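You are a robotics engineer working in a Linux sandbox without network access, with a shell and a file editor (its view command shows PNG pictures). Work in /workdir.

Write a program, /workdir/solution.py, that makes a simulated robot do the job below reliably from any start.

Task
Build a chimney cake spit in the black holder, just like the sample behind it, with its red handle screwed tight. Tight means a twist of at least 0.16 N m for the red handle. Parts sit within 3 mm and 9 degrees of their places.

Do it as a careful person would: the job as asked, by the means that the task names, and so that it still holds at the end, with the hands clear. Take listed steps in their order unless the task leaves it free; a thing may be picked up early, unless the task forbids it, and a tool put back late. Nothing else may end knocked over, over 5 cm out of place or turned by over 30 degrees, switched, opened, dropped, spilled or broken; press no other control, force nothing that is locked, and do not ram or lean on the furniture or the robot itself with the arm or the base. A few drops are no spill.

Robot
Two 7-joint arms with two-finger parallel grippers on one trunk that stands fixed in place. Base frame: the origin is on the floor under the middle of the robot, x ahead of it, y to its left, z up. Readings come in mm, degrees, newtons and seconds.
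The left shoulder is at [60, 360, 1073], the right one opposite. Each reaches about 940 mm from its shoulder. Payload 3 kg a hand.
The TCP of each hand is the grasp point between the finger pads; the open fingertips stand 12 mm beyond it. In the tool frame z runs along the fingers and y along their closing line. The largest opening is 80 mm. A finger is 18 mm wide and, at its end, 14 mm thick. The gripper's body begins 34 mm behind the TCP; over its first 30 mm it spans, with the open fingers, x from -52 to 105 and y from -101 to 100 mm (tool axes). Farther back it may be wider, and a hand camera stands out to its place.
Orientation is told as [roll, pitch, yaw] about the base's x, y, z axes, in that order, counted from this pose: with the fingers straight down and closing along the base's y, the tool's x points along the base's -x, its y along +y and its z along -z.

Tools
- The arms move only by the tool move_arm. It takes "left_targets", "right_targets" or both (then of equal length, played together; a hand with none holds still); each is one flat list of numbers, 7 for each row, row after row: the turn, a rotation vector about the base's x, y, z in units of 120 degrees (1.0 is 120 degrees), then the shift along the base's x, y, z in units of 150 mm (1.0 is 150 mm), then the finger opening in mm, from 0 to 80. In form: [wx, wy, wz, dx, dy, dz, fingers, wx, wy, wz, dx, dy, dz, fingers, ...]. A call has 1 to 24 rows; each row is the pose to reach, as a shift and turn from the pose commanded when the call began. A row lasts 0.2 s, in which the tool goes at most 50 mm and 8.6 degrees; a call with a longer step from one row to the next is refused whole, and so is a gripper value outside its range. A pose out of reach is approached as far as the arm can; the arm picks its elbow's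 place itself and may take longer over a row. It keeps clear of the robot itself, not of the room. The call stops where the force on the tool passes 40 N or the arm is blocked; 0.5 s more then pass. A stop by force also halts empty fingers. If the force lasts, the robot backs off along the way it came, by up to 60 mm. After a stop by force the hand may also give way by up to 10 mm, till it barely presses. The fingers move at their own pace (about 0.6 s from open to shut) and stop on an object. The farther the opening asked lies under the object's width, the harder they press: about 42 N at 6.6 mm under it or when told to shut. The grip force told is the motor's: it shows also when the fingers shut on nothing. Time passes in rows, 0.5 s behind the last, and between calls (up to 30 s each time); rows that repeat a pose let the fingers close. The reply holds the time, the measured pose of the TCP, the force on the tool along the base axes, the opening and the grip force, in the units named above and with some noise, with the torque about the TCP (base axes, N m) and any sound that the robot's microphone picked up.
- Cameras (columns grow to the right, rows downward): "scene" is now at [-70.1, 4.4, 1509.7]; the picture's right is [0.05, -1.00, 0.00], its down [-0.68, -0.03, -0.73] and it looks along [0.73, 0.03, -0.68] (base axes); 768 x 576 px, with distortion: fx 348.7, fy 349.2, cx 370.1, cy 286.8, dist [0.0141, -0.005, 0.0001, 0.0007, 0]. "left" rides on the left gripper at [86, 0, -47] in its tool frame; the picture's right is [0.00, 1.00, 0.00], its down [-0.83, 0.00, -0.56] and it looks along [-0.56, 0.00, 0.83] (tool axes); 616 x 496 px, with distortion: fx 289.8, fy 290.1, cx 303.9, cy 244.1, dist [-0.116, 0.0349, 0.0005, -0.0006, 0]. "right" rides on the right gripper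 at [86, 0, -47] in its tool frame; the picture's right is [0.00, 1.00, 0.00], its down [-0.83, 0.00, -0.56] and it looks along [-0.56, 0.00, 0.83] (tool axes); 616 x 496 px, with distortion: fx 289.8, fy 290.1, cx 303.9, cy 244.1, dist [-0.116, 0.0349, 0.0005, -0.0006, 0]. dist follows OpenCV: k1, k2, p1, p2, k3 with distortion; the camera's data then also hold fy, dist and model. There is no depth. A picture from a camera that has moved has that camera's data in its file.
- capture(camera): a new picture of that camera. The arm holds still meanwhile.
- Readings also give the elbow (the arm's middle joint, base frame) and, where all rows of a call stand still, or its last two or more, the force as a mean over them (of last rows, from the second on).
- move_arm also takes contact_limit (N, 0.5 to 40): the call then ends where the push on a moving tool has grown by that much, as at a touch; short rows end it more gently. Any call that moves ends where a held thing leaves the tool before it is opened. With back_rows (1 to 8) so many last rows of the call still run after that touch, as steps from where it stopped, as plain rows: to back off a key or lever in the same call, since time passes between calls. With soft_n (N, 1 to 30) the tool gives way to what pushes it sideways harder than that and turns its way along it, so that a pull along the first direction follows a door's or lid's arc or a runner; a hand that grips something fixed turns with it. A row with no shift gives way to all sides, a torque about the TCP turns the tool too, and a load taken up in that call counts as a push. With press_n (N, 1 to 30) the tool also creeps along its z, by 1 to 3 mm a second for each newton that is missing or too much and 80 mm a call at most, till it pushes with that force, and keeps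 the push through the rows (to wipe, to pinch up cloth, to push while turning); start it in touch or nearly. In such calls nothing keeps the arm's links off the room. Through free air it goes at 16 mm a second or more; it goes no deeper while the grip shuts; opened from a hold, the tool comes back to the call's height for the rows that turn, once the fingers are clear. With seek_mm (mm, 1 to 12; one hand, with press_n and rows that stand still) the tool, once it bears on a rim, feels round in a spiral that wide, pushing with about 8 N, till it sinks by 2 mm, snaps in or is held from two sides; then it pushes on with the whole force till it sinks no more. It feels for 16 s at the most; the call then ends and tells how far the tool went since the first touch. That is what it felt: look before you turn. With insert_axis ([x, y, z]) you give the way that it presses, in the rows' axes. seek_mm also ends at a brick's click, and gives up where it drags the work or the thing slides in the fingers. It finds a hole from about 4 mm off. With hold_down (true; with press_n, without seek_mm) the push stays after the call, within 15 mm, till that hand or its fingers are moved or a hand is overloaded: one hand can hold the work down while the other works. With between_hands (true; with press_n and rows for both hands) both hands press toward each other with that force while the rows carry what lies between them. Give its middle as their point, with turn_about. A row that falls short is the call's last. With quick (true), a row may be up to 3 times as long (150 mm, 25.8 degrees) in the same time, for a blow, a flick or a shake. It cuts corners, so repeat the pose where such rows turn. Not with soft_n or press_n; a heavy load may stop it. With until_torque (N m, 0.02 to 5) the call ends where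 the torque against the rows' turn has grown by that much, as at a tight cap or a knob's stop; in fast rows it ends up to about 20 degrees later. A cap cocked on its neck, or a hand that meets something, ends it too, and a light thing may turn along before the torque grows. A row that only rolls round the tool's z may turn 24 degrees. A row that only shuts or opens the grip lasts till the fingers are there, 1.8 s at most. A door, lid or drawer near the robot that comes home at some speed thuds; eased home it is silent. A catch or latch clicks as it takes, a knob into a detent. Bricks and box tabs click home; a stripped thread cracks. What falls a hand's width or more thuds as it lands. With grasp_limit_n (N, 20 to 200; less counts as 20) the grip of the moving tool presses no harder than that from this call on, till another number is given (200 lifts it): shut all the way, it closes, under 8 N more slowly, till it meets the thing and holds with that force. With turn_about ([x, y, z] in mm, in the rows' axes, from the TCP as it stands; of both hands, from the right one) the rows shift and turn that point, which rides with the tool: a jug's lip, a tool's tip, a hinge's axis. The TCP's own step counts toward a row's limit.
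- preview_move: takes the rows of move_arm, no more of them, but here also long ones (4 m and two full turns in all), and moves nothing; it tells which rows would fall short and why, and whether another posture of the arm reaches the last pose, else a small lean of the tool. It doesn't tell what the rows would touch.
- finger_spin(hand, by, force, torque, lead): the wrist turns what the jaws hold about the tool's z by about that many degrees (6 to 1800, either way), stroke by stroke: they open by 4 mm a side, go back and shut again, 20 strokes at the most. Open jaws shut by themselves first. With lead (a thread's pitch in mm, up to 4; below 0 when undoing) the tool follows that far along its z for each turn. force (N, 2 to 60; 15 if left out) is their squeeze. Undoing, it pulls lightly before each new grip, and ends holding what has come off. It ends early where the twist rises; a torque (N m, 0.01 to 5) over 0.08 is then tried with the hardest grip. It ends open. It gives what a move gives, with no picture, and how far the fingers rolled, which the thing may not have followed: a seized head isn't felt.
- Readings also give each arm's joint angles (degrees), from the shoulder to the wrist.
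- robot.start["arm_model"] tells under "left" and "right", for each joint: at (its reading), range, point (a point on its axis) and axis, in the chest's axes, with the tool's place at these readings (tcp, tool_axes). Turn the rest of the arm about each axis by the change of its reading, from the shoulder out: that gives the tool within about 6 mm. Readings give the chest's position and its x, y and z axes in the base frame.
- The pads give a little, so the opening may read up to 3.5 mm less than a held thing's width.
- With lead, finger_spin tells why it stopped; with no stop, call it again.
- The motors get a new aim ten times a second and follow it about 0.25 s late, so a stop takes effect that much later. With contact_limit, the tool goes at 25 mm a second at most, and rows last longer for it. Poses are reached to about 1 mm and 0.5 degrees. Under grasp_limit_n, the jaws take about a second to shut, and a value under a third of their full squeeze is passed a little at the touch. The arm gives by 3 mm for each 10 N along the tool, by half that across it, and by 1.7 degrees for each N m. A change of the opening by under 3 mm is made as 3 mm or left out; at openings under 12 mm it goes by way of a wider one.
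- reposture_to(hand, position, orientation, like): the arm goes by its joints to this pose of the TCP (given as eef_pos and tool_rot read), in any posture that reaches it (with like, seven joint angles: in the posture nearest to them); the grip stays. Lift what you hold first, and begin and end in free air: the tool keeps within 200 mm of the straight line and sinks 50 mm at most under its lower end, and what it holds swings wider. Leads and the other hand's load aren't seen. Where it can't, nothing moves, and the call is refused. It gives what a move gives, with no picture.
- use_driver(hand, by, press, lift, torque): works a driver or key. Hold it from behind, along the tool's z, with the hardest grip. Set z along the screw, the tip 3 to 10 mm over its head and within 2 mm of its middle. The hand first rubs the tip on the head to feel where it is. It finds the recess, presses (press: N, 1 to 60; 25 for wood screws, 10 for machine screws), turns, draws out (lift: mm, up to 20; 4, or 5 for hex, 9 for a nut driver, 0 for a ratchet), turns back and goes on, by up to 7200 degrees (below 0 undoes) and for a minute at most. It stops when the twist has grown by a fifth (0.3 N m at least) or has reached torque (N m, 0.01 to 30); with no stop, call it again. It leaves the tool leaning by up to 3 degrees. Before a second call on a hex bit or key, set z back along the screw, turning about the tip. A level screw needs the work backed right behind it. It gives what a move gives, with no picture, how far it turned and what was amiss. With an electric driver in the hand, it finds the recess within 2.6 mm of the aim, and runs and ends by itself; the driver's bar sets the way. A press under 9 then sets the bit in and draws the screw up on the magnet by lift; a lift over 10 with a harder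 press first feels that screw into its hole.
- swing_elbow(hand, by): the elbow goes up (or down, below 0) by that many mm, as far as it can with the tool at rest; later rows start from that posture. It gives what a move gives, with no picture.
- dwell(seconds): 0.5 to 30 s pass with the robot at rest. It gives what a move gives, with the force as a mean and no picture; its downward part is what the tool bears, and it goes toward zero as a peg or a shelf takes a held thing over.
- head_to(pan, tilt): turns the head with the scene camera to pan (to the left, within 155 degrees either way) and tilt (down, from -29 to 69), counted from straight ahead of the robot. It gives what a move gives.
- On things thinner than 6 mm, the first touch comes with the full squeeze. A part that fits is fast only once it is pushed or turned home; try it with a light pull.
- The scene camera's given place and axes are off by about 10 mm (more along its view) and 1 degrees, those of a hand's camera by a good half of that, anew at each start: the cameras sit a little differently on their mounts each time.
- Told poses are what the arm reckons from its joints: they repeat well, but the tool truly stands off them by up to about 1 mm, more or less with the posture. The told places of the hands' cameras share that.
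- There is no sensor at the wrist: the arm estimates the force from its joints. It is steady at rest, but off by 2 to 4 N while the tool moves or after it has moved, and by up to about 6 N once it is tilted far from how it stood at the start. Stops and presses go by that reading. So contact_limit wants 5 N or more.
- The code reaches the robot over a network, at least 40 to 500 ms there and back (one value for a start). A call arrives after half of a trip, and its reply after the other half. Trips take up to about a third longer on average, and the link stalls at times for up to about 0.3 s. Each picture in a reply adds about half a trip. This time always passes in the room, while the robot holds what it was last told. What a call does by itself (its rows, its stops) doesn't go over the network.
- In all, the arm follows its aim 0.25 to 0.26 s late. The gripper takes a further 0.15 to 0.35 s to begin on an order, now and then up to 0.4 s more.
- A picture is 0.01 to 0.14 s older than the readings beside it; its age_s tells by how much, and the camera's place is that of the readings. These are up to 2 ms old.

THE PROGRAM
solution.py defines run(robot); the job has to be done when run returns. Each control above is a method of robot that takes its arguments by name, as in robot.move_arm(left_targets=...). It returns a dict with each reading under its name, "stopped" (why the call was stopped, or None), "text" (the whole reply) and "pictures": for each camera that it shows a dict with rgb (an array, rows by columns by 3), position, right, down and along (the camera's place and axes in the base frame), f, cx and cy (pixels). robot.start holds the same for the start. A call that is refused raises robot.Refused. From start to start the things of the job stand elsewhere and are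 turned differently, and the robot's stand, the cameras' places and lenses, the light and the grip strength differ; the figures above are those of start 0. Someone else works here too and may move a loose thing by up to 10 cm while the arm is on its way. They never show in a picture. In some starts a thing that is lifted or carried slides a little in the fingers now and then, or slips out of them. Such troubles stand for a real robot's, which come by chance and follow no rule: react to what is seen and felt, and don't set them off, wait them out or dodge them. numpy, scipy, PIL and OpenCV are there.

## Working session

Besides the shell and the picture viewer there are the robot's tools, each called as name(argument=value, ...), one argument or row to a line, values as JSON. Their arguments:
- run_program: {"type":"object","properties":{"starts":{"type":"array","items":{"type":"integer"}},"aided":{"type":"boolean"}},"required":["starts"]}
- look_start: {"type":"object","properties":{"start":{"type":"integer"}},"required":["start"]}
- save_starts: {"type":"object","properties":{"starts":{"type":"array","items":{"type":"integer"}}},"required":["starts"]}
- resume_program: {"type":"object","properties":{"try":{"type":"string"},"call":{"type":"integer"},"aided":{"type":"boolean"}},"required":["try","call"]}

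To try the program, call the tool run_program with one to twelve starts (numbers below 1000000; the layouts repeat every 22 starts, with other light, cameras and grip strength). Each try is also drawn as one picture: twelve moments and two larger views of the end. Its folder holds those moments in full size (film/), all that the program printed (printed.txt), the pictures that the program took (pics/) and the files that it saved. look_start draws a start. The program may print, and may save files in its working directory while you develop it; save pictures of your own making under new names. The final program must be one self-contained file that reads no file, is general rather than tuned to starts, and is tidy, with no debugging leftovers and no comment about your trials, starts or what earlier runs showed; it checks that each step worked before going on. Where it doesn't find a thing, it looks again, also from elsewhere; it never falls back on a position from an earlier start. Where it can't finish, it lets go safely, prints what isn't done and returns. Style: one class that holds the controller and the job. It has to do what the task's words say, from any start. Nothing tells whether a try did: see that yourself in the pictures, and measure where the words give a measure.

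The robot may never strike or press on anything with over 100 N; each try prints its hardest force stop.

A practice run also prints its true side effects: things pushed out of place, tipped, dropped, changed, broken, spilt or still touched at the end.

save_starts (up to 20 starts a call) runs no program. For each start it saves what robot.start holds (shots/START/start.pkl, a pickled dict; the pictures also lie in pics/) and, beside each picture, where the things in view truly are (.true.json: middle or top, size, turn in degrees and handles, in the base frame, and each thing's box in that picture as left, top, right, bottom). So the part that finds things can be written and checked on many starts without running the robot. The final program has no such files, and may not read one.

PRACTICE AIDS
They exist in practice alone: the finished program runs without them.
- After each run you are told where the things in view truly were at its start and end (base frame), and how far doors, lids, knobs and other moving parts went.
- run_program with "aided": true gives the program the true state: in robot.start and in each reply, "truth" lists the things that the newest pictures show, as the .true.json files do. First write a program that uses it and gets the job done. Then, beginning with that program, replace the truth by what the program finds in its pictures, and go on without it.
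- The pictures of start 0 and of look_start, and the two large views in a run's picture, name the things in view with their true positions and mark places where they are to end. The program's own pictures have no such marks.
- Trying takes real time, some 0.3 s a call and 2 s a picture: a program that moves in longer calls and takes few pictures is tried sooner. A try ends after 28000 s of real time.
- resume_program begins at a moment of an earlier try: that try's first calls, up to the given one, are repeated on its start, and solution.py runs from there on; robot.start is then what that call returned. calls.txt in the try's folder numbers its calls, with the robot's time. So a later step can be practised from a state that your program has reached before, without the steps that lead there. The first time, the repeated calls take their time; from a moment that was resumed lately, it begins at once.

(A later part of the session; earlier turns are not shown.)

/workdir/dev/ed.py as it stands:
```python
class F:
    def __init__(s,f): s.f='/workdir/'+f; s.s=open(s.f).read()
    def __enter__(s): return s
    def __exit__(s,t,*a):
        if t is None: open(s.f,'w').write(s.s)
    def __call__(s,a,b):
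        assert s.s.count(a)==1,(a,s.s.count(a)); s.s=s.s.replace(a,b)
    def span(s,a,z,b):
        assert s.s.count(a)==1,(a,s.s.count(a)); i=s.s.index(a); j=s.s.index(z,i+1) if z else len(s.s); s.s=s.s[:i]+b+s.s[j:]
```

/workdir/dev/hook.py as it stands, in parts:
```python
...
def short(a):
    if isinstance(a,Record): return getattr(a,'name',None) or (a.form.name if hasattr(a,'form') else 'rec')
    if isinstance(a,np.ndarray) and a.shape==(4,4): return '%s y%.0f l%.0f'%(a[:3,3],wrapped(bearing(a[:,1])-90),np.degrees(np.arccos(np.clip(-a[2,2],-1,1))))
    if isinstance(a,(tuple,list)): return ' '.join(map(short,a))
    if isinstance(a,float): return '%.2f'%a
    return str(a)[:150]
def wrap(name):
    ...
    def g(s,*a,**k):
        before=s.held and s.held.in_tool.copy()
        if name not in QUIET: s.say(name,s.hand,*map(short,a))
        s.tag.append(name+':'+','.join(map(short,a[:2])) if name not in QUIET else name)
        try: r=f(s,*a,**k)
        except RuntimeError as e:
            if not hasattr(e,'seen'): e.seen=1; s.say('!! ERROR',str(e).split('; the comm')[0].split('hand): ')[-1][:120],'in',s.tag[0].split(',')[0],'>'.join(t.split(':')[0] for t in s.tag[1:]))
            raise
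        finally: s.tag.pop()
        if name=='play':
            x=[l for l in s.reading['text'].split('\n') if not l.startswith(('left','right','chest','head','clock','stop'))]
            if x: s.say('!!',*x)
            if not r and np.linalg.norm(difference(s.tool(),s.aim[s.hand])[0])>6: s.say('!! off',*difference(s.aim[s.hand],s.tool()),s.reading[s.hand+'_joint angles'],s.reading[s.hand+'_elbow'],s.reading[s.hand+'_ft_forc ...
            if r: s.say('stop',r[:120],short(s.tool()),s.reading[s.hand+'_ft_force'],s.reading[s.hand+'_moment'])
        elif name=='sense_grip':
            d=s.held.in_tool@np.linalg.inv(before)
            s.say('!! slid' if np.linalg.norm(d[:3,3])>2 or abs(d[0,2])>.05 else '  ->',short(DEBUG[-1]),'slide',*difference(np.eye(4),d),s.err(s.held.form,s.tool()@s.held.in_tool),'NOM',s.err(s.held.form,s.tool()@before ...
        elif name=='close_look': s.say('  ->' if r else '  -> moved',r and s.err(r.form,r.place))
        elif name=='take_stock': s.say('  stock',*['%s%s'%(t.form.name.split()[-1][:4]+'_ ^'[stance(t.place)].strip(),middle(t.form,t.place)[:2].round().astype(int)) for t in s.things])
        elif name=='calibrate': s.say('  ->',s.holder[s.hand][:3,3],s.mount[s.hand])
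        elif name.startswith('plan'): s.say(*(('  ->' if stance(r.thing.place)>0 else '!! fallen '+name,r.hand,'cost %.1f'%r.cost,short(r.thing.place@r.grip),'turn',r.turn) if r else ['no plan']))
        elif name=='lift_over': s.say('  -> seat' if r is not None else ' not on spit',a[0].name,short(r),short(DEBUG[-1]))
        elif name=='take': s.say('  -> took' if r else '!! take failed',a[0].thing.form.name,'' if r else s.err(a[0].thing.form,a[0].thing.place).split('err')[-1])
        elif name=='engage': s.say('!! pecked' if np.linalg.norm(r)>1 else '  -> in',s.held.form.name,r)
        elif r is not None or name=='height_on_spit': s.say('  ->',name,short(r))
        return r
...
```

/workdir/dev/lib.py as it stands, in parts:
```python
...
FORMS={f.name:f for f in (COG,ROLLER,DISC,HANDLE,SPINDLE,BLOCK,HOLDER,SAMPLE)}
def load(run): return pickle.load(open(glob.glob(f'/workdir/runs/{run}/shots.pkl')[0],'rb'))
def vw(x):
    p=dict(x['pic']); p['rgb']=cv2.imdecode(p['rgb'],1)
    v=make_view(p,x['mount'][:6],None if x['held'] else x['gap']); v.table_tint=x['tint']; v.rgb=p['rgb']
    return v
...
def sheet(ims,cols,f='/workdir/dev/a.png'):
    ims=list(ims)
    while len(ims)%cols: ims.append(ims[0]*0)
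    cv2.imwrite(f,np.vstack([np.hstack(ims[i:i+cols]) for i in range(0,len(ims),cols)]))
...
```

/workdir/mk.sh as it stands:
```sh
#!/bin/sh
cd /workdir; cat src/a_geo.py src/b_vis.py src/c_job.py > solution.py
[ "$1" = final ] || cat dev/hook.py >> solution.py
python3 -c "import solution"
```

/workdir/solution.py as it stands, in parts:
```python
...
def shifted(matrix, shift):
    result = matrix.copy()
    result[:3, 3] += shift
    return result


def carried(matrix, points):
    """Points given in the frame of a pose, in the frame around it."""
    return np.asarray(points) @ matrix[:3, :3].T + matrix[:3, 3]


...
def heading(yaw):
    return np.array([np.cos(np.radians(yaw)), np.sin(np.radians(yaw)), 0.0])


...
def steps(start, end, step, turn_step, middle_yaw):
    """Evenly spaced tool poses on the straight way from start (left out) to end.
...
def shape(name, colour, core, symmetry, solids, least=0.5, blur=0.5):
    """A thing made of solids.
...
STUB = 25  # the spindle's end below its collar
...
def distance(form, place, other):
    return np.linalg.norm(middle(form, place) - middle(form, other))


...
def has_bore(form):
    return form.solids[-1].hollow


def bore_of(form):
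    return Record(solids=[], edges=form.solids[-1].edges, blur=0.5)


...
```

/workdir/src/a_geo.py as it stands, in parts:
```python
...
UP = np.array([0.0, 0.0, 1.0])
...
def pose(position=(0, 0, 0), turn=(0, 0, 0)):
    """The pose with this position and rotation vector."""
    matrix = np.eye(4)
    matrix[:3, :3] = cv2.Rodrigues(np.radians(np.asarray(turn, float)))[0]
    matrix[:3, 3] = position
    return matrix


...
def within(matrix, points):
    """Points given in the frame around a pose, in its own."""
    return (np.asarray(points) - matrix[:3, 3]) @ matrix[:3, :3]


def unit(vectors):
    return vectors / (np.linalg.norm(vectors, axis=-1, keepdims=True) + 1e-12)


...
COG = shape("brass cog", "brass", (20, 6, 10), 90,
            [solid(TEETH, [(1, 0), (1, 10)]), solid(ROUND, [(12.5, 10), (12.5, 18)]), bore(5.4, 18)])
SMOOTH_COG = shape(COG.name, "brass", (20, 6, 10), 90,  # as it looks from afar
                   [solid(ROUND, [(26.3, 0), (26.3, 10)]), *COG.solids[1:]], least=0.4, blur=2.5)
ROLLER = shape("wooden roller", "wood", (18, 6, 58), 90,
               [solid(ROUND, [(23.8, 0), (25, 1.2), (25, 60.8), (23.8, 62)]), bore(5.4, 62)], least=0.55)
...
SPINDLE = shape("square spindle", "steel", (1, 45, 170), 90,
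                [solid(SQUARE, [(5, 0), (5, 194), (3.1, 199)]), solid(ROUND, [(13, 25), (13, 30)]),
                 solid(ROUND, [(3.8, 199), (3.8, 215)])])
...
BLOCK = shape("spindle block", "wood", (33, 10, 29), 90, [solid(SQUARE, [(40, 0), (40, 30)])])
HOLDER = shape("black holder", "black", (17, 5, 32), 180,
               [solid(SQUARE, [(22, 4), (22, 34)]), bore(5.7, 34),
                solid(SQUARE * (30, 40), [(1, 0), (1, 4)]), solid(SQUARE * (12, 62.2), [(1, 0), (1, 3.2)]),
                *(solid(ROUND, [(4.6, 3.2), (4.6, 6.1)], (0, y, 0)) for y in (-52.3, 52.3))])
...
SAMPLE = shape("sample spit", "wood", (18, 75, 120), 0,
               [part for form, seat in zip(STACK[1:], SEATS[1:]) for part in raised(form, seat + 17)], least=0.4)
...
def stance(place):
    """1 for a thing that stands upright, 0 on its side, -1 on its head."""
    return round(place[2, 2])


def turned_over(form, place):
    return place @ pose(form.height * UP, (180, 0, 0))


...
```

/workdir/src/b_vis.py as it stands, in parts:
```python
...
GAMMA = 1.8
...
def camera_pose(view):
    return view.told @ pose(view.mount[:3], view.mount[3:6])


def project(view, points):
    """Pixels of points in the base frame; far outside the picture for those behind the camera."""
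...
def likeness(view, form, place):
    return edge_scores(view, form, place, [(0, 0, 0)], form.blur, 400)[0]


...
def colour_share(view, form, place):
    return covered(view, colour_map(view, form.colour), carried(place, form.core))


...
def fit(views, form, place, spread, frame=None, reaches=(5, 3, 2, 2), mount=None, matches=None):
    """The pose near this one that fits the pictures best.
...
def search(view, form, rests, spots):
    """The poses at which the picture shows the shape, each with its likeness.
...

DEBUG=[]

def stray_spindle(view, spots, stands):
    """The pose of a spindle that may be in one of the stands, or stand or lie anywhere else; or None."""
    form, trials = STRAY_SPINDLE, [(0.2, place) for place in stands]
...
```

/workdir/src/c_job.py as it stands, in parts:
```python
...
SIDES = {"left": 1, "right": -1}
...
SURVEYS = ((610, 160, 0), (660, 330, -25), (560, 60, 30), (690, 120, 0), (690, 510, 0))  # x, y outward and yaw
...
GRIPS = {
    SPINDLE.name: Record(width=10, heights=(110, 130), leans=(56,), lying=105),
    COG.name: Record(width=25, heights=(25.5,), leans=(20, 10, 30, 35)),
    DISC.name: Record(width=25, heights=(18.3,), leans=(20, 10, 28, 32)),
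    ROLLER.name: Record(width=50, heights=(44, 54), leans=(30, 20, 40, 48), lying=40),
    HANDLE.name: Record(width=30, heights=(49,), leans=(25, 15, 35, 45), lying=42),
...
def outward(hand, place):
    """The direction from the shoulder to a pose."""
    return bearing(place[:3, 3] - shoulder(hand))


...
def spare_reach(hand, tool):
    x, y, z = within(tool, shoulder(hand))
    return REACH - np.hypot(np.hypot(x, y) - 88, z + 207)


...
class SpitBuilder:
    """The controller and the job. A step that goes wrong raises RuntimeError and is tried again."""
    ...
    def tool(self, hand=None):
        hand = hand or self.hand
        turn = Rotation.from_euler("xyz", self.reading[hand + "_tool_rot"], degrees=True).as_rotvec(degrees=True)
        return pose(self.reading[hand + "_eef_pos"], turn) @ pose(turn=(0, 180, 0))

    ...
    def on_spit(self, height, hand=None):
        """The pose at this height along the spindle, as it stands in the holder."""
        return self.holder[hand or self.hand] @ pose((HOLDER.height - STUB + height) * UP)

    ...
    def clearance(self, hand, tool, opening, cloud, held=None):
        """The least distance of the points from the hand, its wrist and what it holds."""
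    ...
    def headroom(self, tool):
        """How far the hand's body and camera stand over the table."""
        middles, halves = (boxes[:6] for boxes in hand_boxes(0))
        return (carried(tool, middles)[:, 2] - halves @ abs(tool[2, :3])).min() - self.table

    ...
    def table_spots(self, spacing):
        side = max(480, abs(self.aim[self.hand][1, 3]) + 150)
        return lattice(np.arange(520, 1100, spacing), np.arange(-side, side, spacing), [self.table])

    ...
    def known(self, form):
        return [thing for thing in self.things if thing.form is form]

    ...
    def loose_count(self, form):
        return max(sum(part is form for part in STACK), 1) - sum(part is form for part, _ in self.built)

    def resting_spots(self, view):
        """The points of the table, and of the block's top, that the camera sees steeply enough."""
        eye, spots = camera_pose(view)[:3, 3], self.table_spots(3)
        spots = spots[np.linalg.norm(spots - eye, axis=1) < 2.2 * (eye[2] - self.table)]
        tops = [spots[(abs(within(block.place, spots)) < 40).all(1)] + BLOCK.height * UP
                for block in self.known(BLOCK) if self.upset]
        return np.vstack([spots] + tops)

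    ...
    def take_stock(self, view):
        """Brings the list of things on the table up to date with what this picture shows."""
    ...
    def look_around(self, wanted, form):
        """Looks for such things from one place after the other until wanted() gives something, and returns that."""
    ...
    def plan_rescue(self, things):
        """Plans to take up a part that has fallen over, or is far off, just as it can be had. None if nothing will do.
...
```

```bash
cd /workdir && cp -r src src_033 && cat > /tmp/e.py <<'EOF'
exec(open('dev/ed.py').read())
with F('src/c_job.py') as f:
    f('''    def resting_spots(self, view):
        """The points of the table, and of the block's top, that the camera sees steeply enough."""
        eye, spots = camera_pose(view)[:3, 3], self.table_spots(3)
        spots = spots[np.linalg.norm(spots - eye, axis=1) < 2.2 * (eye[2] - self.table)]
        tops = [spots[(abs(within(block.place, spots)) < 40).all(1)] + BLOCK.height * UP
                for block in self.known(BLOCK) if self.upset]
        return np.vstack([spots] + tops)
''','''    def resting_spots(self, view, form):
        """The points at which such a thing may rest, as far as the camera sees them steeply enough."""
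        eye, spots = camera_pose(view)[:3, 3], self.table_spots(3)
        spots = spots[np.linalg.norm(spots - eye, axis=1) < 2.2 * (eye[2] - self.table)]
        if self.upset and form.name in GRIPS and self.known(BLOCK):
            on_block = (abs(within(self.known(BLOCK)[0].place, spots)) < 40).all(1)
            if form.colour == BLOCK.colour:
                return spots[~on_block]
            spots[on_block] += BLOCK.height * UP
        return spots
''')
    f("self.resting_spots(view), stands)","self.resting_spots(view, SPINDLE), stands)")
    f("spots, outline, count = self.resting_spots(view), SMOOTH_COG if form is COG else form, self.loose_count(form)",
      "spots, outline, count = self.resting_spots(view, form), from_afar(form), self.loose_count(form)")
    f("expected, outline = self.on_spit(height), SMOOTH_COG if form is COG else form","expected, outline = self.on_spit(height), from_afar(form)")
    f('''        fixed = ([HOLDER] if self.holder else []) + ([SAMPLE] if self.built and self.known(SAMPLE) else [])
''','''        settled = [HOLDER.name] * bool(self.holder) + [SAMPLE.name, BLOCK.name] * bool(self.built)
''')
    f("            if not any(form is other for other in fixed):","            if form.name not in settled or not self.known(form):")
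    f('''                alike = [place @ pose(turn=yaw * UP) for yaw in range(0, 360, form.symmetry or 1)]
''','''                ends = [place, turned_over(form, place)] if form is ROLLER else [place]
                alike = [end @ pose(turn=yaw * UP) for end in ends for yaw in range(0, 360, form.symmetry or 1)]
''')
with F('src/a_geo.py') as f:
    f('''def middle(form, place):''','''def from_afar(form):
    return SMOOTH_COG if form is COG else form


def middle(form, place):''')
EOF
python3 /tmp/e.py && ./mk.sh && grep -n "stock" runs/033_start57/log.txt | tail -22 | cut -c1-200; grep -n "stock" runs/033_start60/log.txt | tail -22 | cut -c1-200
```

```text
278: 339.9       stock hold[770   0] spit[968  -1] bloc[ 869 -148] hand[ 693 -250] disc[684 195] disc[ 670 -160]
308: 379.2     stock hold[770   0] spit[968  -1] bloc[ 868 -148] hand[ 693 -250] disc[ 670 -160]
323: 387.5      stock hold[770   0] spit[968  -1] bloc[ 869 -148] hand[ 693 -250] disc[ 670 -160]
331: 392.3      stock hold[770   0] spit[968  -1] bloc[ 869 -148] hand[ 696 -248] disc[ 671 -160]
340: 399.8      stock hold[770   0] spit[968  -1] bloc[ 867 -151] hand[ 693 -250] roll_[ 837 -146] disc[ 668 -161]
349: 406.2       stock hold[770   0] spit[968  -1] bloc[ 867 -149] hand[ 693 -250] disc[ 668 -161]
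359: 411.4      stock hold[770   0] spit[968  -1] bloc[ 867 -151] hand[ 693 -250] roll_[ 837 -146] disc[ 668 -162]
368: 417.3       stock hold[770   0] spit[968  -1] bloc[ 868 -149] hand[ 693 -250] roll_[ 829 -156] disc[ 668 -162]
376: 430.6       stock hold[770   0] spit[968  -1] bloc[ 868 -149] hand[ 693 -250] roll_[ 828 -156] disc[ 668 -162]
387: 437.5       stock hold[770   0] spit[968  -1] bloc[ 869 -149] hand[ 693 -250] roll_[ 857 -140] disc[ 668 -160]
397: 443.9      stock hold[770   0] spit[968  -1] bloc[ 869 -149] hand[ 693 -250] roll_[ 857 -140] disc[ 668 -160]
405: 449.2      stock hold[770   0] spit[968  -1] bloc[ 867 -151] hand[ 693 -250] roll_[ 865 -142] disc[ 669 -162]
413: 454.0      stock hold[770   0] spit[968  -1] bloc[ 869 -150] hand[ 694 -249] roll_[ 865 -142] disc[ 670 -160]
422: 463.0      stock hold[770   0] spit[968  -1] bloc[ 869 -149] hand[ 694 -249] roll_[ 865 -142] disc[ 670 -161]
430: 468.7      stock hold[770   0] spit[968  -1] bloc[ 869 -149] hand[ 695 -247] disc[ 671 -159]
439: 477.5      stock hold[770   0] spit[968  -1] bloc[ 867 -151] hand[ 693 -250] disc[ 668 -162]
447: 486.2      stock hold[770   0] spit[968  -1] bloc[ 868 -150] hand[ 693 -250] disc[ 668 -162]
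455: 493.5      stock hold[770   0] spit[968  -1] bloc[ 871 -148] hand[ 696 -246] disc^[979   3]
464: 505.2      stock hold[770   0] spit[968  -1] bloc[ 868 -149] hand[ 696 -246] disc[ 669 -161]
472: 513.0      stock hold[770   0] spit[968  -1] bloc[ 869 -149] hand[ 696 -246] disc[ 670 -161]
480: 520.9      stock hold[770   0] spit[968  -1] bloc[ 869 -149] hand[ 696 -246] disc[ 670 -161]
491: 532.5     stock hold[770   0] spit[968  -1] bloc[ 868 -148] hand[ 696 -246] disc[ 670 -160]
242: 275.6       stock hold[771  -1] spit[1057  145] bloc[ 810 -176] roll[850 169] disc[689 -54]
259: 292.7     stock hold[771  -1] spit[1057  145] bloc[ 810 -176] hand[ 826 -299] roll_[955  -2] disc[690 -55]
284: 313.1      stock hold[771  -1] spit[1057  145] bloc[ 810 -176] hand[ 825 -298] roll_[965  -6] disc[689 -54]
292: 318.3      stock hold[771  -1] spit[1057  145] bloc[ 810 -176] hand[ 826 -298] roll_[954  -2] disc[690 -54]
300: 323.7      stock hold[771  -1] spit[1057  145] bloc[ 810 -176] hand[ 824 -294] roll_[963  -7] disc[689 -54]
309: 331.4      stock hold[771  -1] spit[1057  145] bloc[ 810 -175] hand[ 826 -296] roll_[964  -4] disc[690 -53]
317: 338.4      stock hold[771  -1] spit[1057  145] bloc[ 810 -175] hand[ 826 -296] roll_[964  -4] disc[690 -53]
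326: 346.4      stock hold[771  -1] spit[1057  145] bloc[ 811 -176] hand[ 826 -296] roll_[964  -4] disc[690 -54]
334: 353.7      stock hold[771  -1] spit[1057  145] bloc[ 810 -176] hand[ 826 -296] roll_[ 787 -155] disc[689 -55]
344: 365.5       stock hold[771  -1] spit[1057  145] bloc[ 810 -175] hand[ 826 -296] roll_[964  -4] disc[689 -53]
355: 375.1      stock hold[771  -1] spit[1057  145] bloc[ 810 -176] hand[ 825 -297] roll_[964  -6] disc[689 -54]
364: 386.4      stock hold[771  -1] spit[1057  145] bloc[ 810 -175] hand[ 826 -296] roll_[964  -4] disc[690 -53]
372: 393.7      stock hold[771  -1] spit[1057  145] bloc[ 810 -175] hand[ 826 -296] roll_[964  -5] disc[690 -53]
381: 402.0      stock hold[771  -1] spit[1057  145] bloc[ 810 -176] hand[ 826 -298] roll_[955  -1] disc[690 -54]
389: 408.1      stock hold[771  -1] spit[1057  145] bloc[ 810 -176] hand[ 825 -297] roll_[963  -7] disc[689 -54]
398: 416.6      stock hold[771  -1] spit[1057  145] bloc[ 810 -174] hand[ 826 -296] roll_[963  -7] disc[690 -53]
406: 425.9      stock hold[771  -1] spit[1057  145] bloc[ 810 -175] hand[ 825 -296] roll_[964  -4] disc[690 -53]
414: 434.1      stock hold[771  -1] spit[1057  145] bloc[ 811 -174] hand[ 826 -295] roll_[965  -2] disc[690 -53]
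423: 444.5      stock hold[771  -1] spit[1057  145] bloc[ 811 -176] hand[ 826 -295] roll_[965  -2] disc[690 -54]
431: 449.1      stock hold[771  -1] spit[1057  145] bloc[ 811 -176] hand_[ 852 -340] roll_[956  -2] disc[690 -54]
439: 455.1      stock hold[771  -1] spit[1057  145] bloc[ 811 -176] hand_[ 852 -340] roll_[962  -6] disc[690 -54]
450: 464.1     stock hold[771  -1] spit[1057  145] bloc[ 810 -176] hand[ 826 -298] roll_[954  -1] disc[690 -54]
```

```bash
cd /workdir && cat > dev/t18.py <<'EOF'
exec(open('/workdir/dev/lib.py').read())
from multiprocessing import Pool
def job(a):
    run,first=a
    b=SpitBuilder.__new__(SpitBuilder); b.things=[]; b.upset=False; b.unchecked=[]; b.held=None; S=load(run); out=[run]
    for i,x in enumerate(S):
        if x['tag'][-1].split(':')[0] not in('survey','close_look','inspect') or 14<i<first or i<7: continue
        b.upset=i>14
        v=vw(x); b.hand=x['hand']; b.aim={b.hand:x['tool']}; b.holder=x['holder']; b.table=x['table']; b.built=[(FORMS[n],z) for n,z in x['built']]
        if not b.things: b.things=[Record(form=HOLDER,place=b.holder['left'],view=None)]
        b.take_stock(v)
        out.append('%d '%i+' '.join('%s%s'%(t.form.name.split()[-1][:4]+'_ ^'[stance(t.place)].strip(),middle(t.form,t.place)[:2].round().astype(int)) for t in b.things[1:]))
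    return '\n'.join(out)
with Pool(3) as p: print('\n'.join(p.map(job,[('033_start57',44),('033_start60',40),('033_start56',44)])))
EOF
time python3 dev/t18.py
```

```text
033_start57
7 spit[966  -2] bloc[ 867 -151] spin[ 866 -151] hand[ 692 -249] roll[806 168] cog[606  72] disc[ 668 -162] disc[685 196]
13 spit[966   0] bloc[ 868 -149] spin[ 868 -149] hand[ 692 -249] roll[711 283] roll[805 169] cog[607  70] disc[684 195] disc[ 670 -161]
14 spit[966   0] bloc[ 868 -150] spin[ 867 -150] hand[ 692 -249] roll[711 283] roll[805 169] cog[607  70] disc[684 195] disc[ 670 -161]
44 spit[966   0] bloc[ 868 -150] hand[ 692 -249] disc[685 196] disc[ 670 -160]
46 spit[966   0] bloc[ 868 -150] hand[ 692 -249] disc[684 195] disc[ 670 -160]
48 spit[966   0] bloc[ 868 -150] hand[ 692 -249] disc[ 670 -160]
50 spit[966   0] bloc[ 868 -150] hand[ 692 -249] disc[ 670 -160]
51 spit[966   0] bloc[ 868 -150] hand[ 696 -248] disc[ 671 -160]
52 spit[966   0] bloc[ 868 -150] hand[ 693 -250] disc[ 668 -161]
53 spit[966   0] bloc[ 868 -150] hand[ 693 -250] disc[ 668 -161]
54 spit[966   0] bloc[ 868 -150] hand[ 693 -250] disc[ 668 -162]
55 spit[966   0] bloc[ 868 -150] hand[ 693 -250] disc[ 668 -162]
56 spit[966   0] bloc[ 868 -150] hand[ 693 -250] disc[ 668 -162]
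57 spit[966   0] bloc[ 868 -150] hand[ 693 -250] disc[ 668 -160]
58 spit[966   0] bloc[ 868 -150] hand[ 693 -250] disc[ 668 -160]
59 spit[966   0] bloc[ 868 -150] hand[ 693 -250] disc[ 669 -162]
60 spit[966   0] bloc[ 868 -150] hand[ 694 -249] disc[ 670 -160]
61 spit[966   0] bloc[ 868 -150] hand[ 694 -249] disc[ 670 -161]
62 spit[966   0] bloc[ 868 -150] hand[ 695 -247] disc[ 671 -159]
63 spit[966   0] bloc[ 868 -150] hand[ 693 -250] disc[ 668 -162]
64 spit[966   0] bloc[ 868 -150] hand[ 693 -250] disc[ 668 -162]
65 spit[966   0] bloc[ 868 -150] hand[ 695 -246] disc^[979   3]
66 spit[966   0] bloc[ 868 -150] hand[ 695 -246] disc[ 669 -161]
67 spit[966   0] bloc[ 868 -150] hand[ 695 -246] disc[ 670 -161]
68 spit[966   0] bloc[ 868 -150] hand[ 695 -246] disc^[926   4]
69 spit[966   0] bloc[ 868 -150] hand[ 695 -246] disc[ 670 -160]
033_start60
7 bloc[ 811 -175] spin[ 810 -175] hand[ 827 -296] roll[778 134] roll[851 172] cog[626  88] disc[690 -52] disc[715 230]
13 spit[1057  145] bloc[ 810 -175] spin[ 810 -175] hand[ 826 -297] roll[778 132] roll[850 170] cog[625  87] disc[690 -54] disc[715 228]
14 spit[1057  145] bloc[ 810 -174] spin[ 810 -174] hand[ 825 -295] roll[778 132] roll[850 170] cog[625  87] disc[690 -54] disc[715 228]
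42 spit[1057  145] bloc[ 810 -174] hand[ 825 -298] roll_[965  -6] disc[689 -54]
43 spit[1057  145] bloc[ 810 -174] hand[ 826 -298] roll_[954  -2] disc[690 -54]
44 spit[1057  145] bloc[ 810 -174] hand[ 824 -294] roll_[963  -7] disc[689 -54]
45 spit[1057  145] bloc[ 810 -174] hand[ 826 -296] roll_[964  -4] disc[690 -53]
46 spit[1057  145] bloc[ 810 -174] hand[ 826 -296] roll_[964  -5] disc[690 -53]
47 spit[1057  145] bloc[ 810 -174] hand[ 826 -296] roll_[964  -5] disc[690 -54]
48 spit[1057  145] bloc[ 810 -174] hand[ 826 -296] roll_[955  -2] disc[689 -55]
49 spit[1057  145] bloc[ 810 -174] hand[ 826 -296] roll_[964  -4] disc[689 -53]
50 spit[1057  145] bloc[ 810 -174] hand[ 825 -297] roll_[964  -6] disc[689 -54]
51 spit[1057  145] bloc[ 810 -174] hand[ 826 -296] roll_[964  -4] disc[690 -53]
52 spit[1057  145] bloc[ 810 -174] hand[ 826 -296] roll_[964  -5] disc[690 -53]
53 spit[1057  145] bloc[ 810 -174] hand[ 826 -298] roll_[955  -1] disc[690 -54]
54 spit[1057  145] bloc[ 810 -174] hand[ 825 -296] roll_[963  -7] disc[690 -54]
55 spit[1057  145] bloc[ 810 -174] hand[ 826 -296] roll_[963  -7] disc[690 -53]
56 spit[1057  145] bloc[ 810 -174] hand[ 825 -296] roll_[964  -4] disc[690 -53]
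57 spit[1057  145] bloc[ 810 -174] hand[ 826 -295] roll_[965  -2] disc[690 -53]
58 spit[1057  145] bloc[ 810 -174] hand[ 826 -295] roll_[965  -2] disc[690 -54]
59 spit[1057  145] bloc[ 810 -174] hand_[ 852 -340] roll_[956  -2] disc[690 -54]
60 spit[1057  145] bloc[ 810 -174] hand_[ 852 -340] roll_[962  -6] disc[690 -54]
61 spit[1057  145] bloc[ 810 -174] hand[ 826 -298] roll_[954  -1] disc[690 -54]
033_start56
7 bloc[ 915 -135] spin[ 915 -135] hand[ 724 -304] roll[767 277] roll[821 164] cog[698 179] disc[ 788 -141] disc[692 257]
13 spit[966 178] bloc[ 916 -134] spin[ 916 -134] hand[ 724 -304] roll[769 278] roll[823 164] cog[700 181] disc[695 259] disc[ 788 -141]
14 spit[966 178] bloc[ 915 -135] spin[ 915 -134] hand[ 724 -304] roll[769 278] roll[823 164] cog[700 181] disc[695 259] disc[ 788 -141]
45 spit[966 178] bloc[ 915 -135] hand[ 724 -304] roll_[738 126] disc[695 259]
46 spit[966 178] bloc[ 915 -135] hand[ 724 -304] roll_[619 185] disc[695 259]
47 spit[966 178] bloc[ 915 -135] hand[ 724 -304] roll_[619 185]
48 spit[966 178] bloc[ 915 -135] hand[ 724 -304] roll_[619 185]
49 spit[966 178] bloc[ 915 -135] hand[ 724 -304] roll_[667 316]
50 spit[966 178] bloc[ 915 -135] hand[ 724 -304] roll_[667 317] disc[ 788 -141]
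51 spit[966 178] bloc[ 915 -135] hand[ 724 -304] roll_[667 316] disc[ 788 -141]
53 spit[966 178] bloc[ 915 -135] hand[ 724 -304] disc[ 788 -141]
55 spit[966 178] bloc[ 915 -135] hand[ 724 -304] disc[ 787 -141]
57 spit[966 178] bloc[ 915 -135] hand[ 724 -304]
59 spit[966 178] bloc[ 915 -135] hand[ 722 -304]
61 spit[966 178] bloc[ 915 -135]
real	1m9.016s
user	2m11.802s
sys	0m0.506s
```

```bash
cd /workdir && cat > /tmp/e.py <<'EOF'
exec(open('dev/ed.py').read())
import re
for p in ('src/b_vis.py','src/c_job.py'):
    s=open(p).read()
    s=s.replace('\nDEBUG=[]\n\n','\n\n')
    s=re.sub(r'\n *DEBUG\.append.*','',s)
    open(p,'w').write(s)
with F('dev/hook.py') as f:
    f("short(DEBUG[-1]),'slide'","'slide'")
    f(",short(r),short(DEBUG[-1]))",",short(r))")
with F('src/c_job.py') as f:
    f('''        if self.upset and form.name in GRIPS and self.known(BLOCK):
            on_block = (abs(within(self.known(BLOCK)[0].place, spots)) < 40).all(1)
            if form.colour == BLOCK.colour:
                return spots[~on_block]
            spots[on_block] += BLOCK.height * UP
        return spots
''','''        if not self.upset or form.name not in GRIPS:
            return spots
        for spit in self.known(SAMPLE):
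            spots = spots[np.linalg.norm(within(spit.place, spots), axis=1) > 50]
        for block in self.known(BLOCK):
            on_block = (abs(within(block.place, spots)) < 40).all(1)
            spots[on_block] += BLOCK.height * UP
            if form.colour == BLOCK.colour:  # the block itself would be taken for the part
                spots = spots[~on_block]
        return spots
''')
EOF
python3 /tmp/e.py && ./mk.sh final && grep -n DEBUG solution.py; awk 'length>120 {print FILENAME": "FNR": "$0}' src/*.py; python3 -m pyflakes solution.py 2>&1 | head; python3 -m pycodestyle --max-line-length=120 solution.py 2>&1 | head -30
```

```text
src/b_vis.py: 153:     return Record(view=view, points=points[good], pixels=found[good], normals=(normals * merit[best][:, None] ** 0.5)[good])
src/b_vis.py: 157:     return np.concatenate([((project(m.view, carried(place, m.points)) - m.pixels) * m.normals).sum(1) for m in matches])
src/b_vis.py: 260:     return likeness(view, form, place) + likeness(view, bore_of(form) if shows_bore else form, place) - 0.08 * (stance(place) < 0)
src/c_job.py: 124:         return [place for ends in zip(poses, poses[1:]) for place in steps(*ends, step, turn_step, -65 * SIDES[self.hand])]
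src/c_job.py: 225:             return min(self.clearance(hand, tool, opening, cloud, self.held), self.headroom(tool), 15 + 5 * spare_reach(hand, tool))
src/c_job.py: 232:             first, second = (shifted(end, max(self.table + level - end[2, 3], 0) * UP - back * heading(outward(hand, end)))
src/c_job.py: 306:         stands = [fit([view], SPINDLE, block.place @ pose((BLOCK.height - STUB) * UP), (1, 1, 0, 0, 0, 0), reaches=(3, 2))
src/c_job.py: 380:         looks = [partial(self.survey, hand, spot) for spots in (SURVEYS[:2], SURVEYS[2:]) for hand in hands for spot in spots]
src/c_job.py: 383:             new = [thing for thing in self.known(form) if all(distance(form, thing.place, place) > 30 for place in inspected)]
src/c_job.py: 453:             if likeness(view, outline, place) > 0.35 and (form.colour == "steel" or colour_share(view, form, place) > 0.6):
src/c_job.py: 563:                 plans.append(Record(cost=cost, thing=thing, hand=hand, grip=grip, width=width, turn=0, off=off, aside=None))
src/c_job.py: 658:             plan = self.look_around(lambda: self.plan(self.known(form), seat) or self.plan_rescue(self.known(form)), form)
python3.13: No module named pyflakes
python3.13: No module named pycodestyle
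```

```bash
cd /workdir && cat > /tmp/e.py <<'EOF'
exec(open('dev/ed.py').read())
with F('src/b_vis.py') as f:
    f('''    before, middle, after = slope[:, :-2], slope[:, 1:-1], slope[:, 2:]
    contrast = middle / GAMMA / (profile[:, 2:-2].mean(2) + (40/255)**GAMMA)
    merit = np.where((middle >= before) & (middle > after) & (contrast > 0.03), contrast / (contrast + 0.1), 0)
''','''    before, here, after = slope[:, :-2], slope[:, 1:-1], slope[:, 2:]
    contrast = here / GAMMA / (profile[:, 2:-2].mean(2) + (40 / 255) ** GAMMA)
    merit = np.where((here >= before) & (here > after) & (contrast > 0.03), contrast / (contrast + 0.1), 0)
''')
    f("(2 * middle - before - after)","(2 * here - before - after)")
    f('''    return Record(view=view, points=points[good], pixels=found[good], normals=(normals * merit[best][:, None] ** 0.5)[good])
''','''    weighted = normals * merit[best][:, None] ** 0.5
    return Record(view=view, points=points[good], pixels=found[good], normals=weighted[good])
''')
    f('''    return np.concatenate([((project(m.view, carried(place, m.points)) - m.pixels) * m.normals).sum(1) for m in matches])
''','''    """How far, in pixels, the matched points lie across from their edges when the shape has this pose."""
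    return np.concatenate([((project(match.view, carried(place, match.points)) - match.pixels) * match.normals).sum(1)
                           for match in matches])
''')
    f('''    shows_bore = has_bore(form) and stance(place) != 0
    return likeness(view, form, place) + likeness(view, bore_of(form) if shows_bore else form, place) - 0.08 * (stance(place) < 0)
''','''    telling = bore_of(form) if has_bore(form) and stance(place) != 0 else form
    return likeness(view, form, place) + likeness(view, telling, place) - 0.08 * (stance(place) < 0)
''')
    f('''"""The poses at which the picture shows the shape, each with its likeness.''','''"""The poses at which the picture shows the shape.''')
with F('src/c_job.py') as f:
    f('''        return [place for ends in zip(poses, poses[1:]) for place in steps(*ends, step, turn_step, -65 * SIDES[self.hand])]
''','''        middle_yaw = -65 * SIDES[self.hand]
        return [place for ends in zip(poses, poses[1:]) for place in steps(*ends, step, turn_step, middle_yaw)]
''')
    f('''            return min(self.clearance(hand, tool, opening, cloud, self.held), self.headroom(tool), 15 + 5 * spare_reach(hand, tool))
''','''            room = min(self.clearance(hand, tool, opening, cloud, self.held), self.headroom(tool))
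            return min(room, 15 + 5 * spare_reach(hand, tool))

        def drawn_back(tool, level, back):
            return shifted(tool, max(self.table + level - tool[2, 3], 0) * UP - back * heading(outward(hand, tool)))
''')
    f('''            first, second = (shifted(end, max(self.table + level - end[2, 3], 0) * UP - back * heading(outward(hand, end)))
                             for end in (start, goal))
''','''            first, second = drawn_back(start, level, back), drawn_back(goal, level, back)
''')
    f('''        stands = [fit([view], SPINDLE, block.place @ pose((BLOCK.height - STUB) * UP), (1, 1, 0, 0, 0, 0), reaches=(3, 2))
''','''        socket = pose((BLOCK.height - STUB) * UP)
        stands = [fit([view], SPINDLE, block.place @ socket, (1, 1, 0, 0, 0, 0), reaches=(3, 2))
''')
    f('''        looks = [partial(self.survey, hand, spot) for spots in (SURVEYS[:2], SURVEYS[2:]) for hand in hands for spot in spots]
''','''        looks = [partial(self.survey, hand, spot)
                 for spots in (SURVEYS[:2], SURVEYS[2:]) for hand in hands for spot in spots]
''')
    f('''            new = [thing for thing in self.known(form) if all(distance(form, thing.place, place) > 30 for place in inspected)]
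''','''            new = [thing for thing in self.known(form)
                   if all(distance(form, thing.place, place) > 30 for place in inspected)]
''')
    f('''            if likeness(view, outline, place) > 0.35 and (form.colour == "steel" or colour_share(view, form, place) > 0.6):
''','''            coloured = form.colour == "steel" or colour_share(view, form, place) > 0.6
            if coloured and likeness(view, outline, place) > 0.35:
''')
    f('''                plans.append(Record(cost=cost, thing=thing, hand=hand, grip=grip, width=width, turn=0, off=off, aside=None))
''','''                plans.append(Record(cost=cost, thing=thing, hand=hand, grip=grip, width=width, turn=0, off=off,
                                    aside=None))
''')
    f('''        for _ in range(5):
            plan = self.look_around(lambda: self.plan(self.known(form), seat) or self.plan_rescue(self.known(form)), form)
''','''        def any_plan():
            return self.plan(self.known(form), seat) or self.plan_rescue(self.known(form))

        for _ in range(5):
            plan = self.look_around(any_plan, form)
''')
EOF
python3 /tmp/e.py && ./mk.sh final && awk 'length>120 {print FILENAME": "FNR": "$0}' src/*.py
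cat > dev/lint.py <<'EOF'
import ast,re,collections
s=open('/workdir/solution.py').read(); t=ast.parse(s)
words=collections.Counter(n.id for n in ast.walk(t) if isinstance(n,ast.Name) and isinstance(n.ctx,ast.Load))
attrs=collections.Counter(n.attr for n in ast.walk(t) if isinstance(n,ast.Attribute) and isinstance(n.ctx,ast.Load))
for n in ast.walk(t):
    if isinstance(n,ast.FunctionDef):
        if not words[n.name] and not attrs[n.name] and n.name not in('__init__',): print('unused def',n.name)
        loads={m.id for m in ast.walk(n) if isinstance(m,ast.Name) and isinstance(m.ctx,ast.Load)}
        for a in n.args.args:
            if a.arg not in loads and a.arg!='self': print('unused arg',n.name,a.arg)
        for m in ast.walk(n):
            if isinstance(m,ast.Name) and isinstance(m.ctx,ast.Store) and m.id not in loads and m.id!='_': print('unused var',n.name,m.id)
    if isinstance(n,ast.Call) and getattr(n.func,'id','')=='Record':
        for k in n.keywords:
            if not attrs[k.arg]: print('unused field',k.arg)
    if isinstance(n,ast.Attribute) and isinstance(n.ctx,ast.Store) and not attrs[n.attr]: print('unused attr',n.attr)
for n in t.body:
    if isinstance(n,ast.Assign):
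        for m in n.targets:
            if isinstance(m,ast.Name) and not words[m.id]: print('unused const',m.id)
top={n.name for n in t.body if isinstance(n,ast.FunctionDef)}
for n in ast.walk(t):
    if isinstance(n,ast.FunctionDef):
        for m in ast.walk(n):
            nm=m.id if isinstance(m,ast.Name) and isinstance(m.ctx,ast.Store) else m.arg if isinstance(m,ast.arg) else None
            if nm in top: print('shadow',n.name,nm)
L=s.split('\n')
for i,l in enumerate(L):
    if l.rstrip()!=l: print('trailing',i+1)
    if re.match(r'(def|class) ',l) and not(L[i-1]=='' and (L[i-2]=='' or L[i-2].startswith('# ---'))): print('blank',i+1,l)
    if l=='' and i>1 and L[i-1]=='' and L[i-2]=='': print('3 blank',i+1)
print(len(L),'lines')
EOF
python3 dev/lint.py; grep -n "#" solution.py | grep -v "# ---" | cut -c1-170
```

```text
shadow contour run
1485 lines
163:SMOOTH_COG = shape(COG.name, "brass", (20, 6, 10), 90,  # as it looks from afar
174:STRAY_SPINDLE = shape(SPINDLE.name, "steel", (1, 45, 170), 90,  # collar and thread count more: they tell it from a line
182:STUB = 25  # the spindle's end below its collar
184:TAPER = 194  # where its square begins to narrow
186:SEATS = COLLAR_TOP + np.cumsum([0] + [form.height for form in STACK[:-1]]) + (0, 0, 0, 0, 0, 1)  # along the spindle
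272:# Ranges of log(red / green), log(green / blue) and log(green), each counted from the table's own.
278:    "steel": ((0.03, 0.0, -1.0), (0.7, 1.0, 9)),  # it mirrors what stands near
281:MOUNT_SPREAD = np.array([4, 4, 8, 0.6, 0.6, 0.6])  # how far a camera usually sits off its told place and axes
551:TABLE_GUESS = 740  # a usual table height; the true one is measured at the holder
552:NEAREST = 565  # parts are not put nearer to the robot than this, for the table's edge
553:REACH = 718  # from the shoulder to the wrist
555:SURVEYS = ((610, 160, 0), (660, 330, -25), (560, 60, 30), (690, 120, 0), (690, 510, 0))  # x, y outward and yaw
556:MEETING = (600, 0, 250)  # where one hand passes a part to the other: x, y and height over the table
557:GUIDE_LEAN = 57  # leaning this far, the hand passes down beside the spindle
559:# How each part is held for the spit: its width between the pads, the heights of the TCP over its
560:# underside and the leans (the best first), and the height at which it is taken when it lies on its side.
643:        self.holder = {}  # as each hand measures it
644:        self.things = []  # what is known to stand on the table
645:        self.built = []  # what is in its place on the holder: (shape, height along the spindle)
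646:        self.unchecked = []  # the same for what may be on the holder
647:        self.upset = False  # whether parts may have fallen over
649:        self.hand = None  # the hand at work; the other one is parked
851:            if form.colour == BLOCK.colour:  # the block itself would be taken for the part
1083:            cost += 8  # swung across the arm's plane at so much lean, the wrist flips over
1185:        yaw = bearing(-given.in_tool[0, :3]) + 90 * side  # the two pairs of fingers cross
1309:        # The spindle keeps the part level while the lightly shut pads swivel on it.
1354:            self.robot.dwell(seconds=3)  # what has fallen comes to rest
1452:                    self.roll(-6, turn_step=2)  # takes the spindle back to the middle of its play in the holder
```

```bash
cd /workdir && cat > /tmp/e.py <<'EOF'
exec(open('dev/ed.py').read())
with F('src/a_geo.py') as f:
    f("start, run = start[drawn]","start, span = start[drawn]")
    f("np.linalg.norm(run, axis=1)","np.linalg.norm(span, axis=1)")
    f("start[index] + run[index]","start[index] + span[index]")
    f("unit(run[index][seen])","unit(span[index][seen])")
EOF
python3 /tmp/e.py && ./mk.sh
```

```text
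(no output)
```

```bash
cd /workdir && cat > dev/t19.py <<'EOF'
exec(open('/workdir/dev/lib.py').read())
import os,re
runs={}
for d in sorted(glob.glob('runs/0[23]*_start*/shots.pkl')):
    s=int(re.search(r'start(\d+)',d).group(1)); runs[s%22]=d.split('/')[1]
print(sorted(runs))
ims=[]
for k in sorted(runs):
    S=load(runs[k]); best=None
    T=[t for x in S for t in x['truth'] if 'sample' in t['name']]
    if not T: print(k,'none',{t['name'] for x in S for t in x['truth']}); continue
    c=np.array(T[0]['centre'],float); 
    for x in S:
        try: v=vw(x)
        except Exception: continue
        uv=project(v,np.array([[c[0],c[1],740],[c[0],c[1],1030]]))
        if (uv>10).all() and (uv<(606,486)).all():
            L=np.linalg.norm(uv[0]-uv[1])
            if best is None or L>best[0]: best=(L,v,uv)
    L,v,uv=best
    d=(uv[0]-uv[1]); n=d[::-1]*(1,-1)
    M=cv2.getAffineTransform(np.float32([uv[1],uv[0],uv[1]+n*0.2]),np.float32([[65,15],[65,345],[65+66,15]]))
    im=cv2.warpAffine(np.ascontiguousarray(v.rgb[...,::-1]),M,(130,380),flags=cv2.INTER_CUBIC)
    cv2.putText(im,str(k),(2,14),0,.5,(0,255,0)); ims.append(im)
sheet(ims,11)
EOF
time python3 dev/t19.py
```

```text
[0, 1, 2, 3, 4, 5, 6, 7, 8, 9, 10, 11, 12, 13, 14, 15, 16, 17, 18, 19, 20, 21]
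real	0m20.620s
user	0m18.759s
sys	0m1.809s
```

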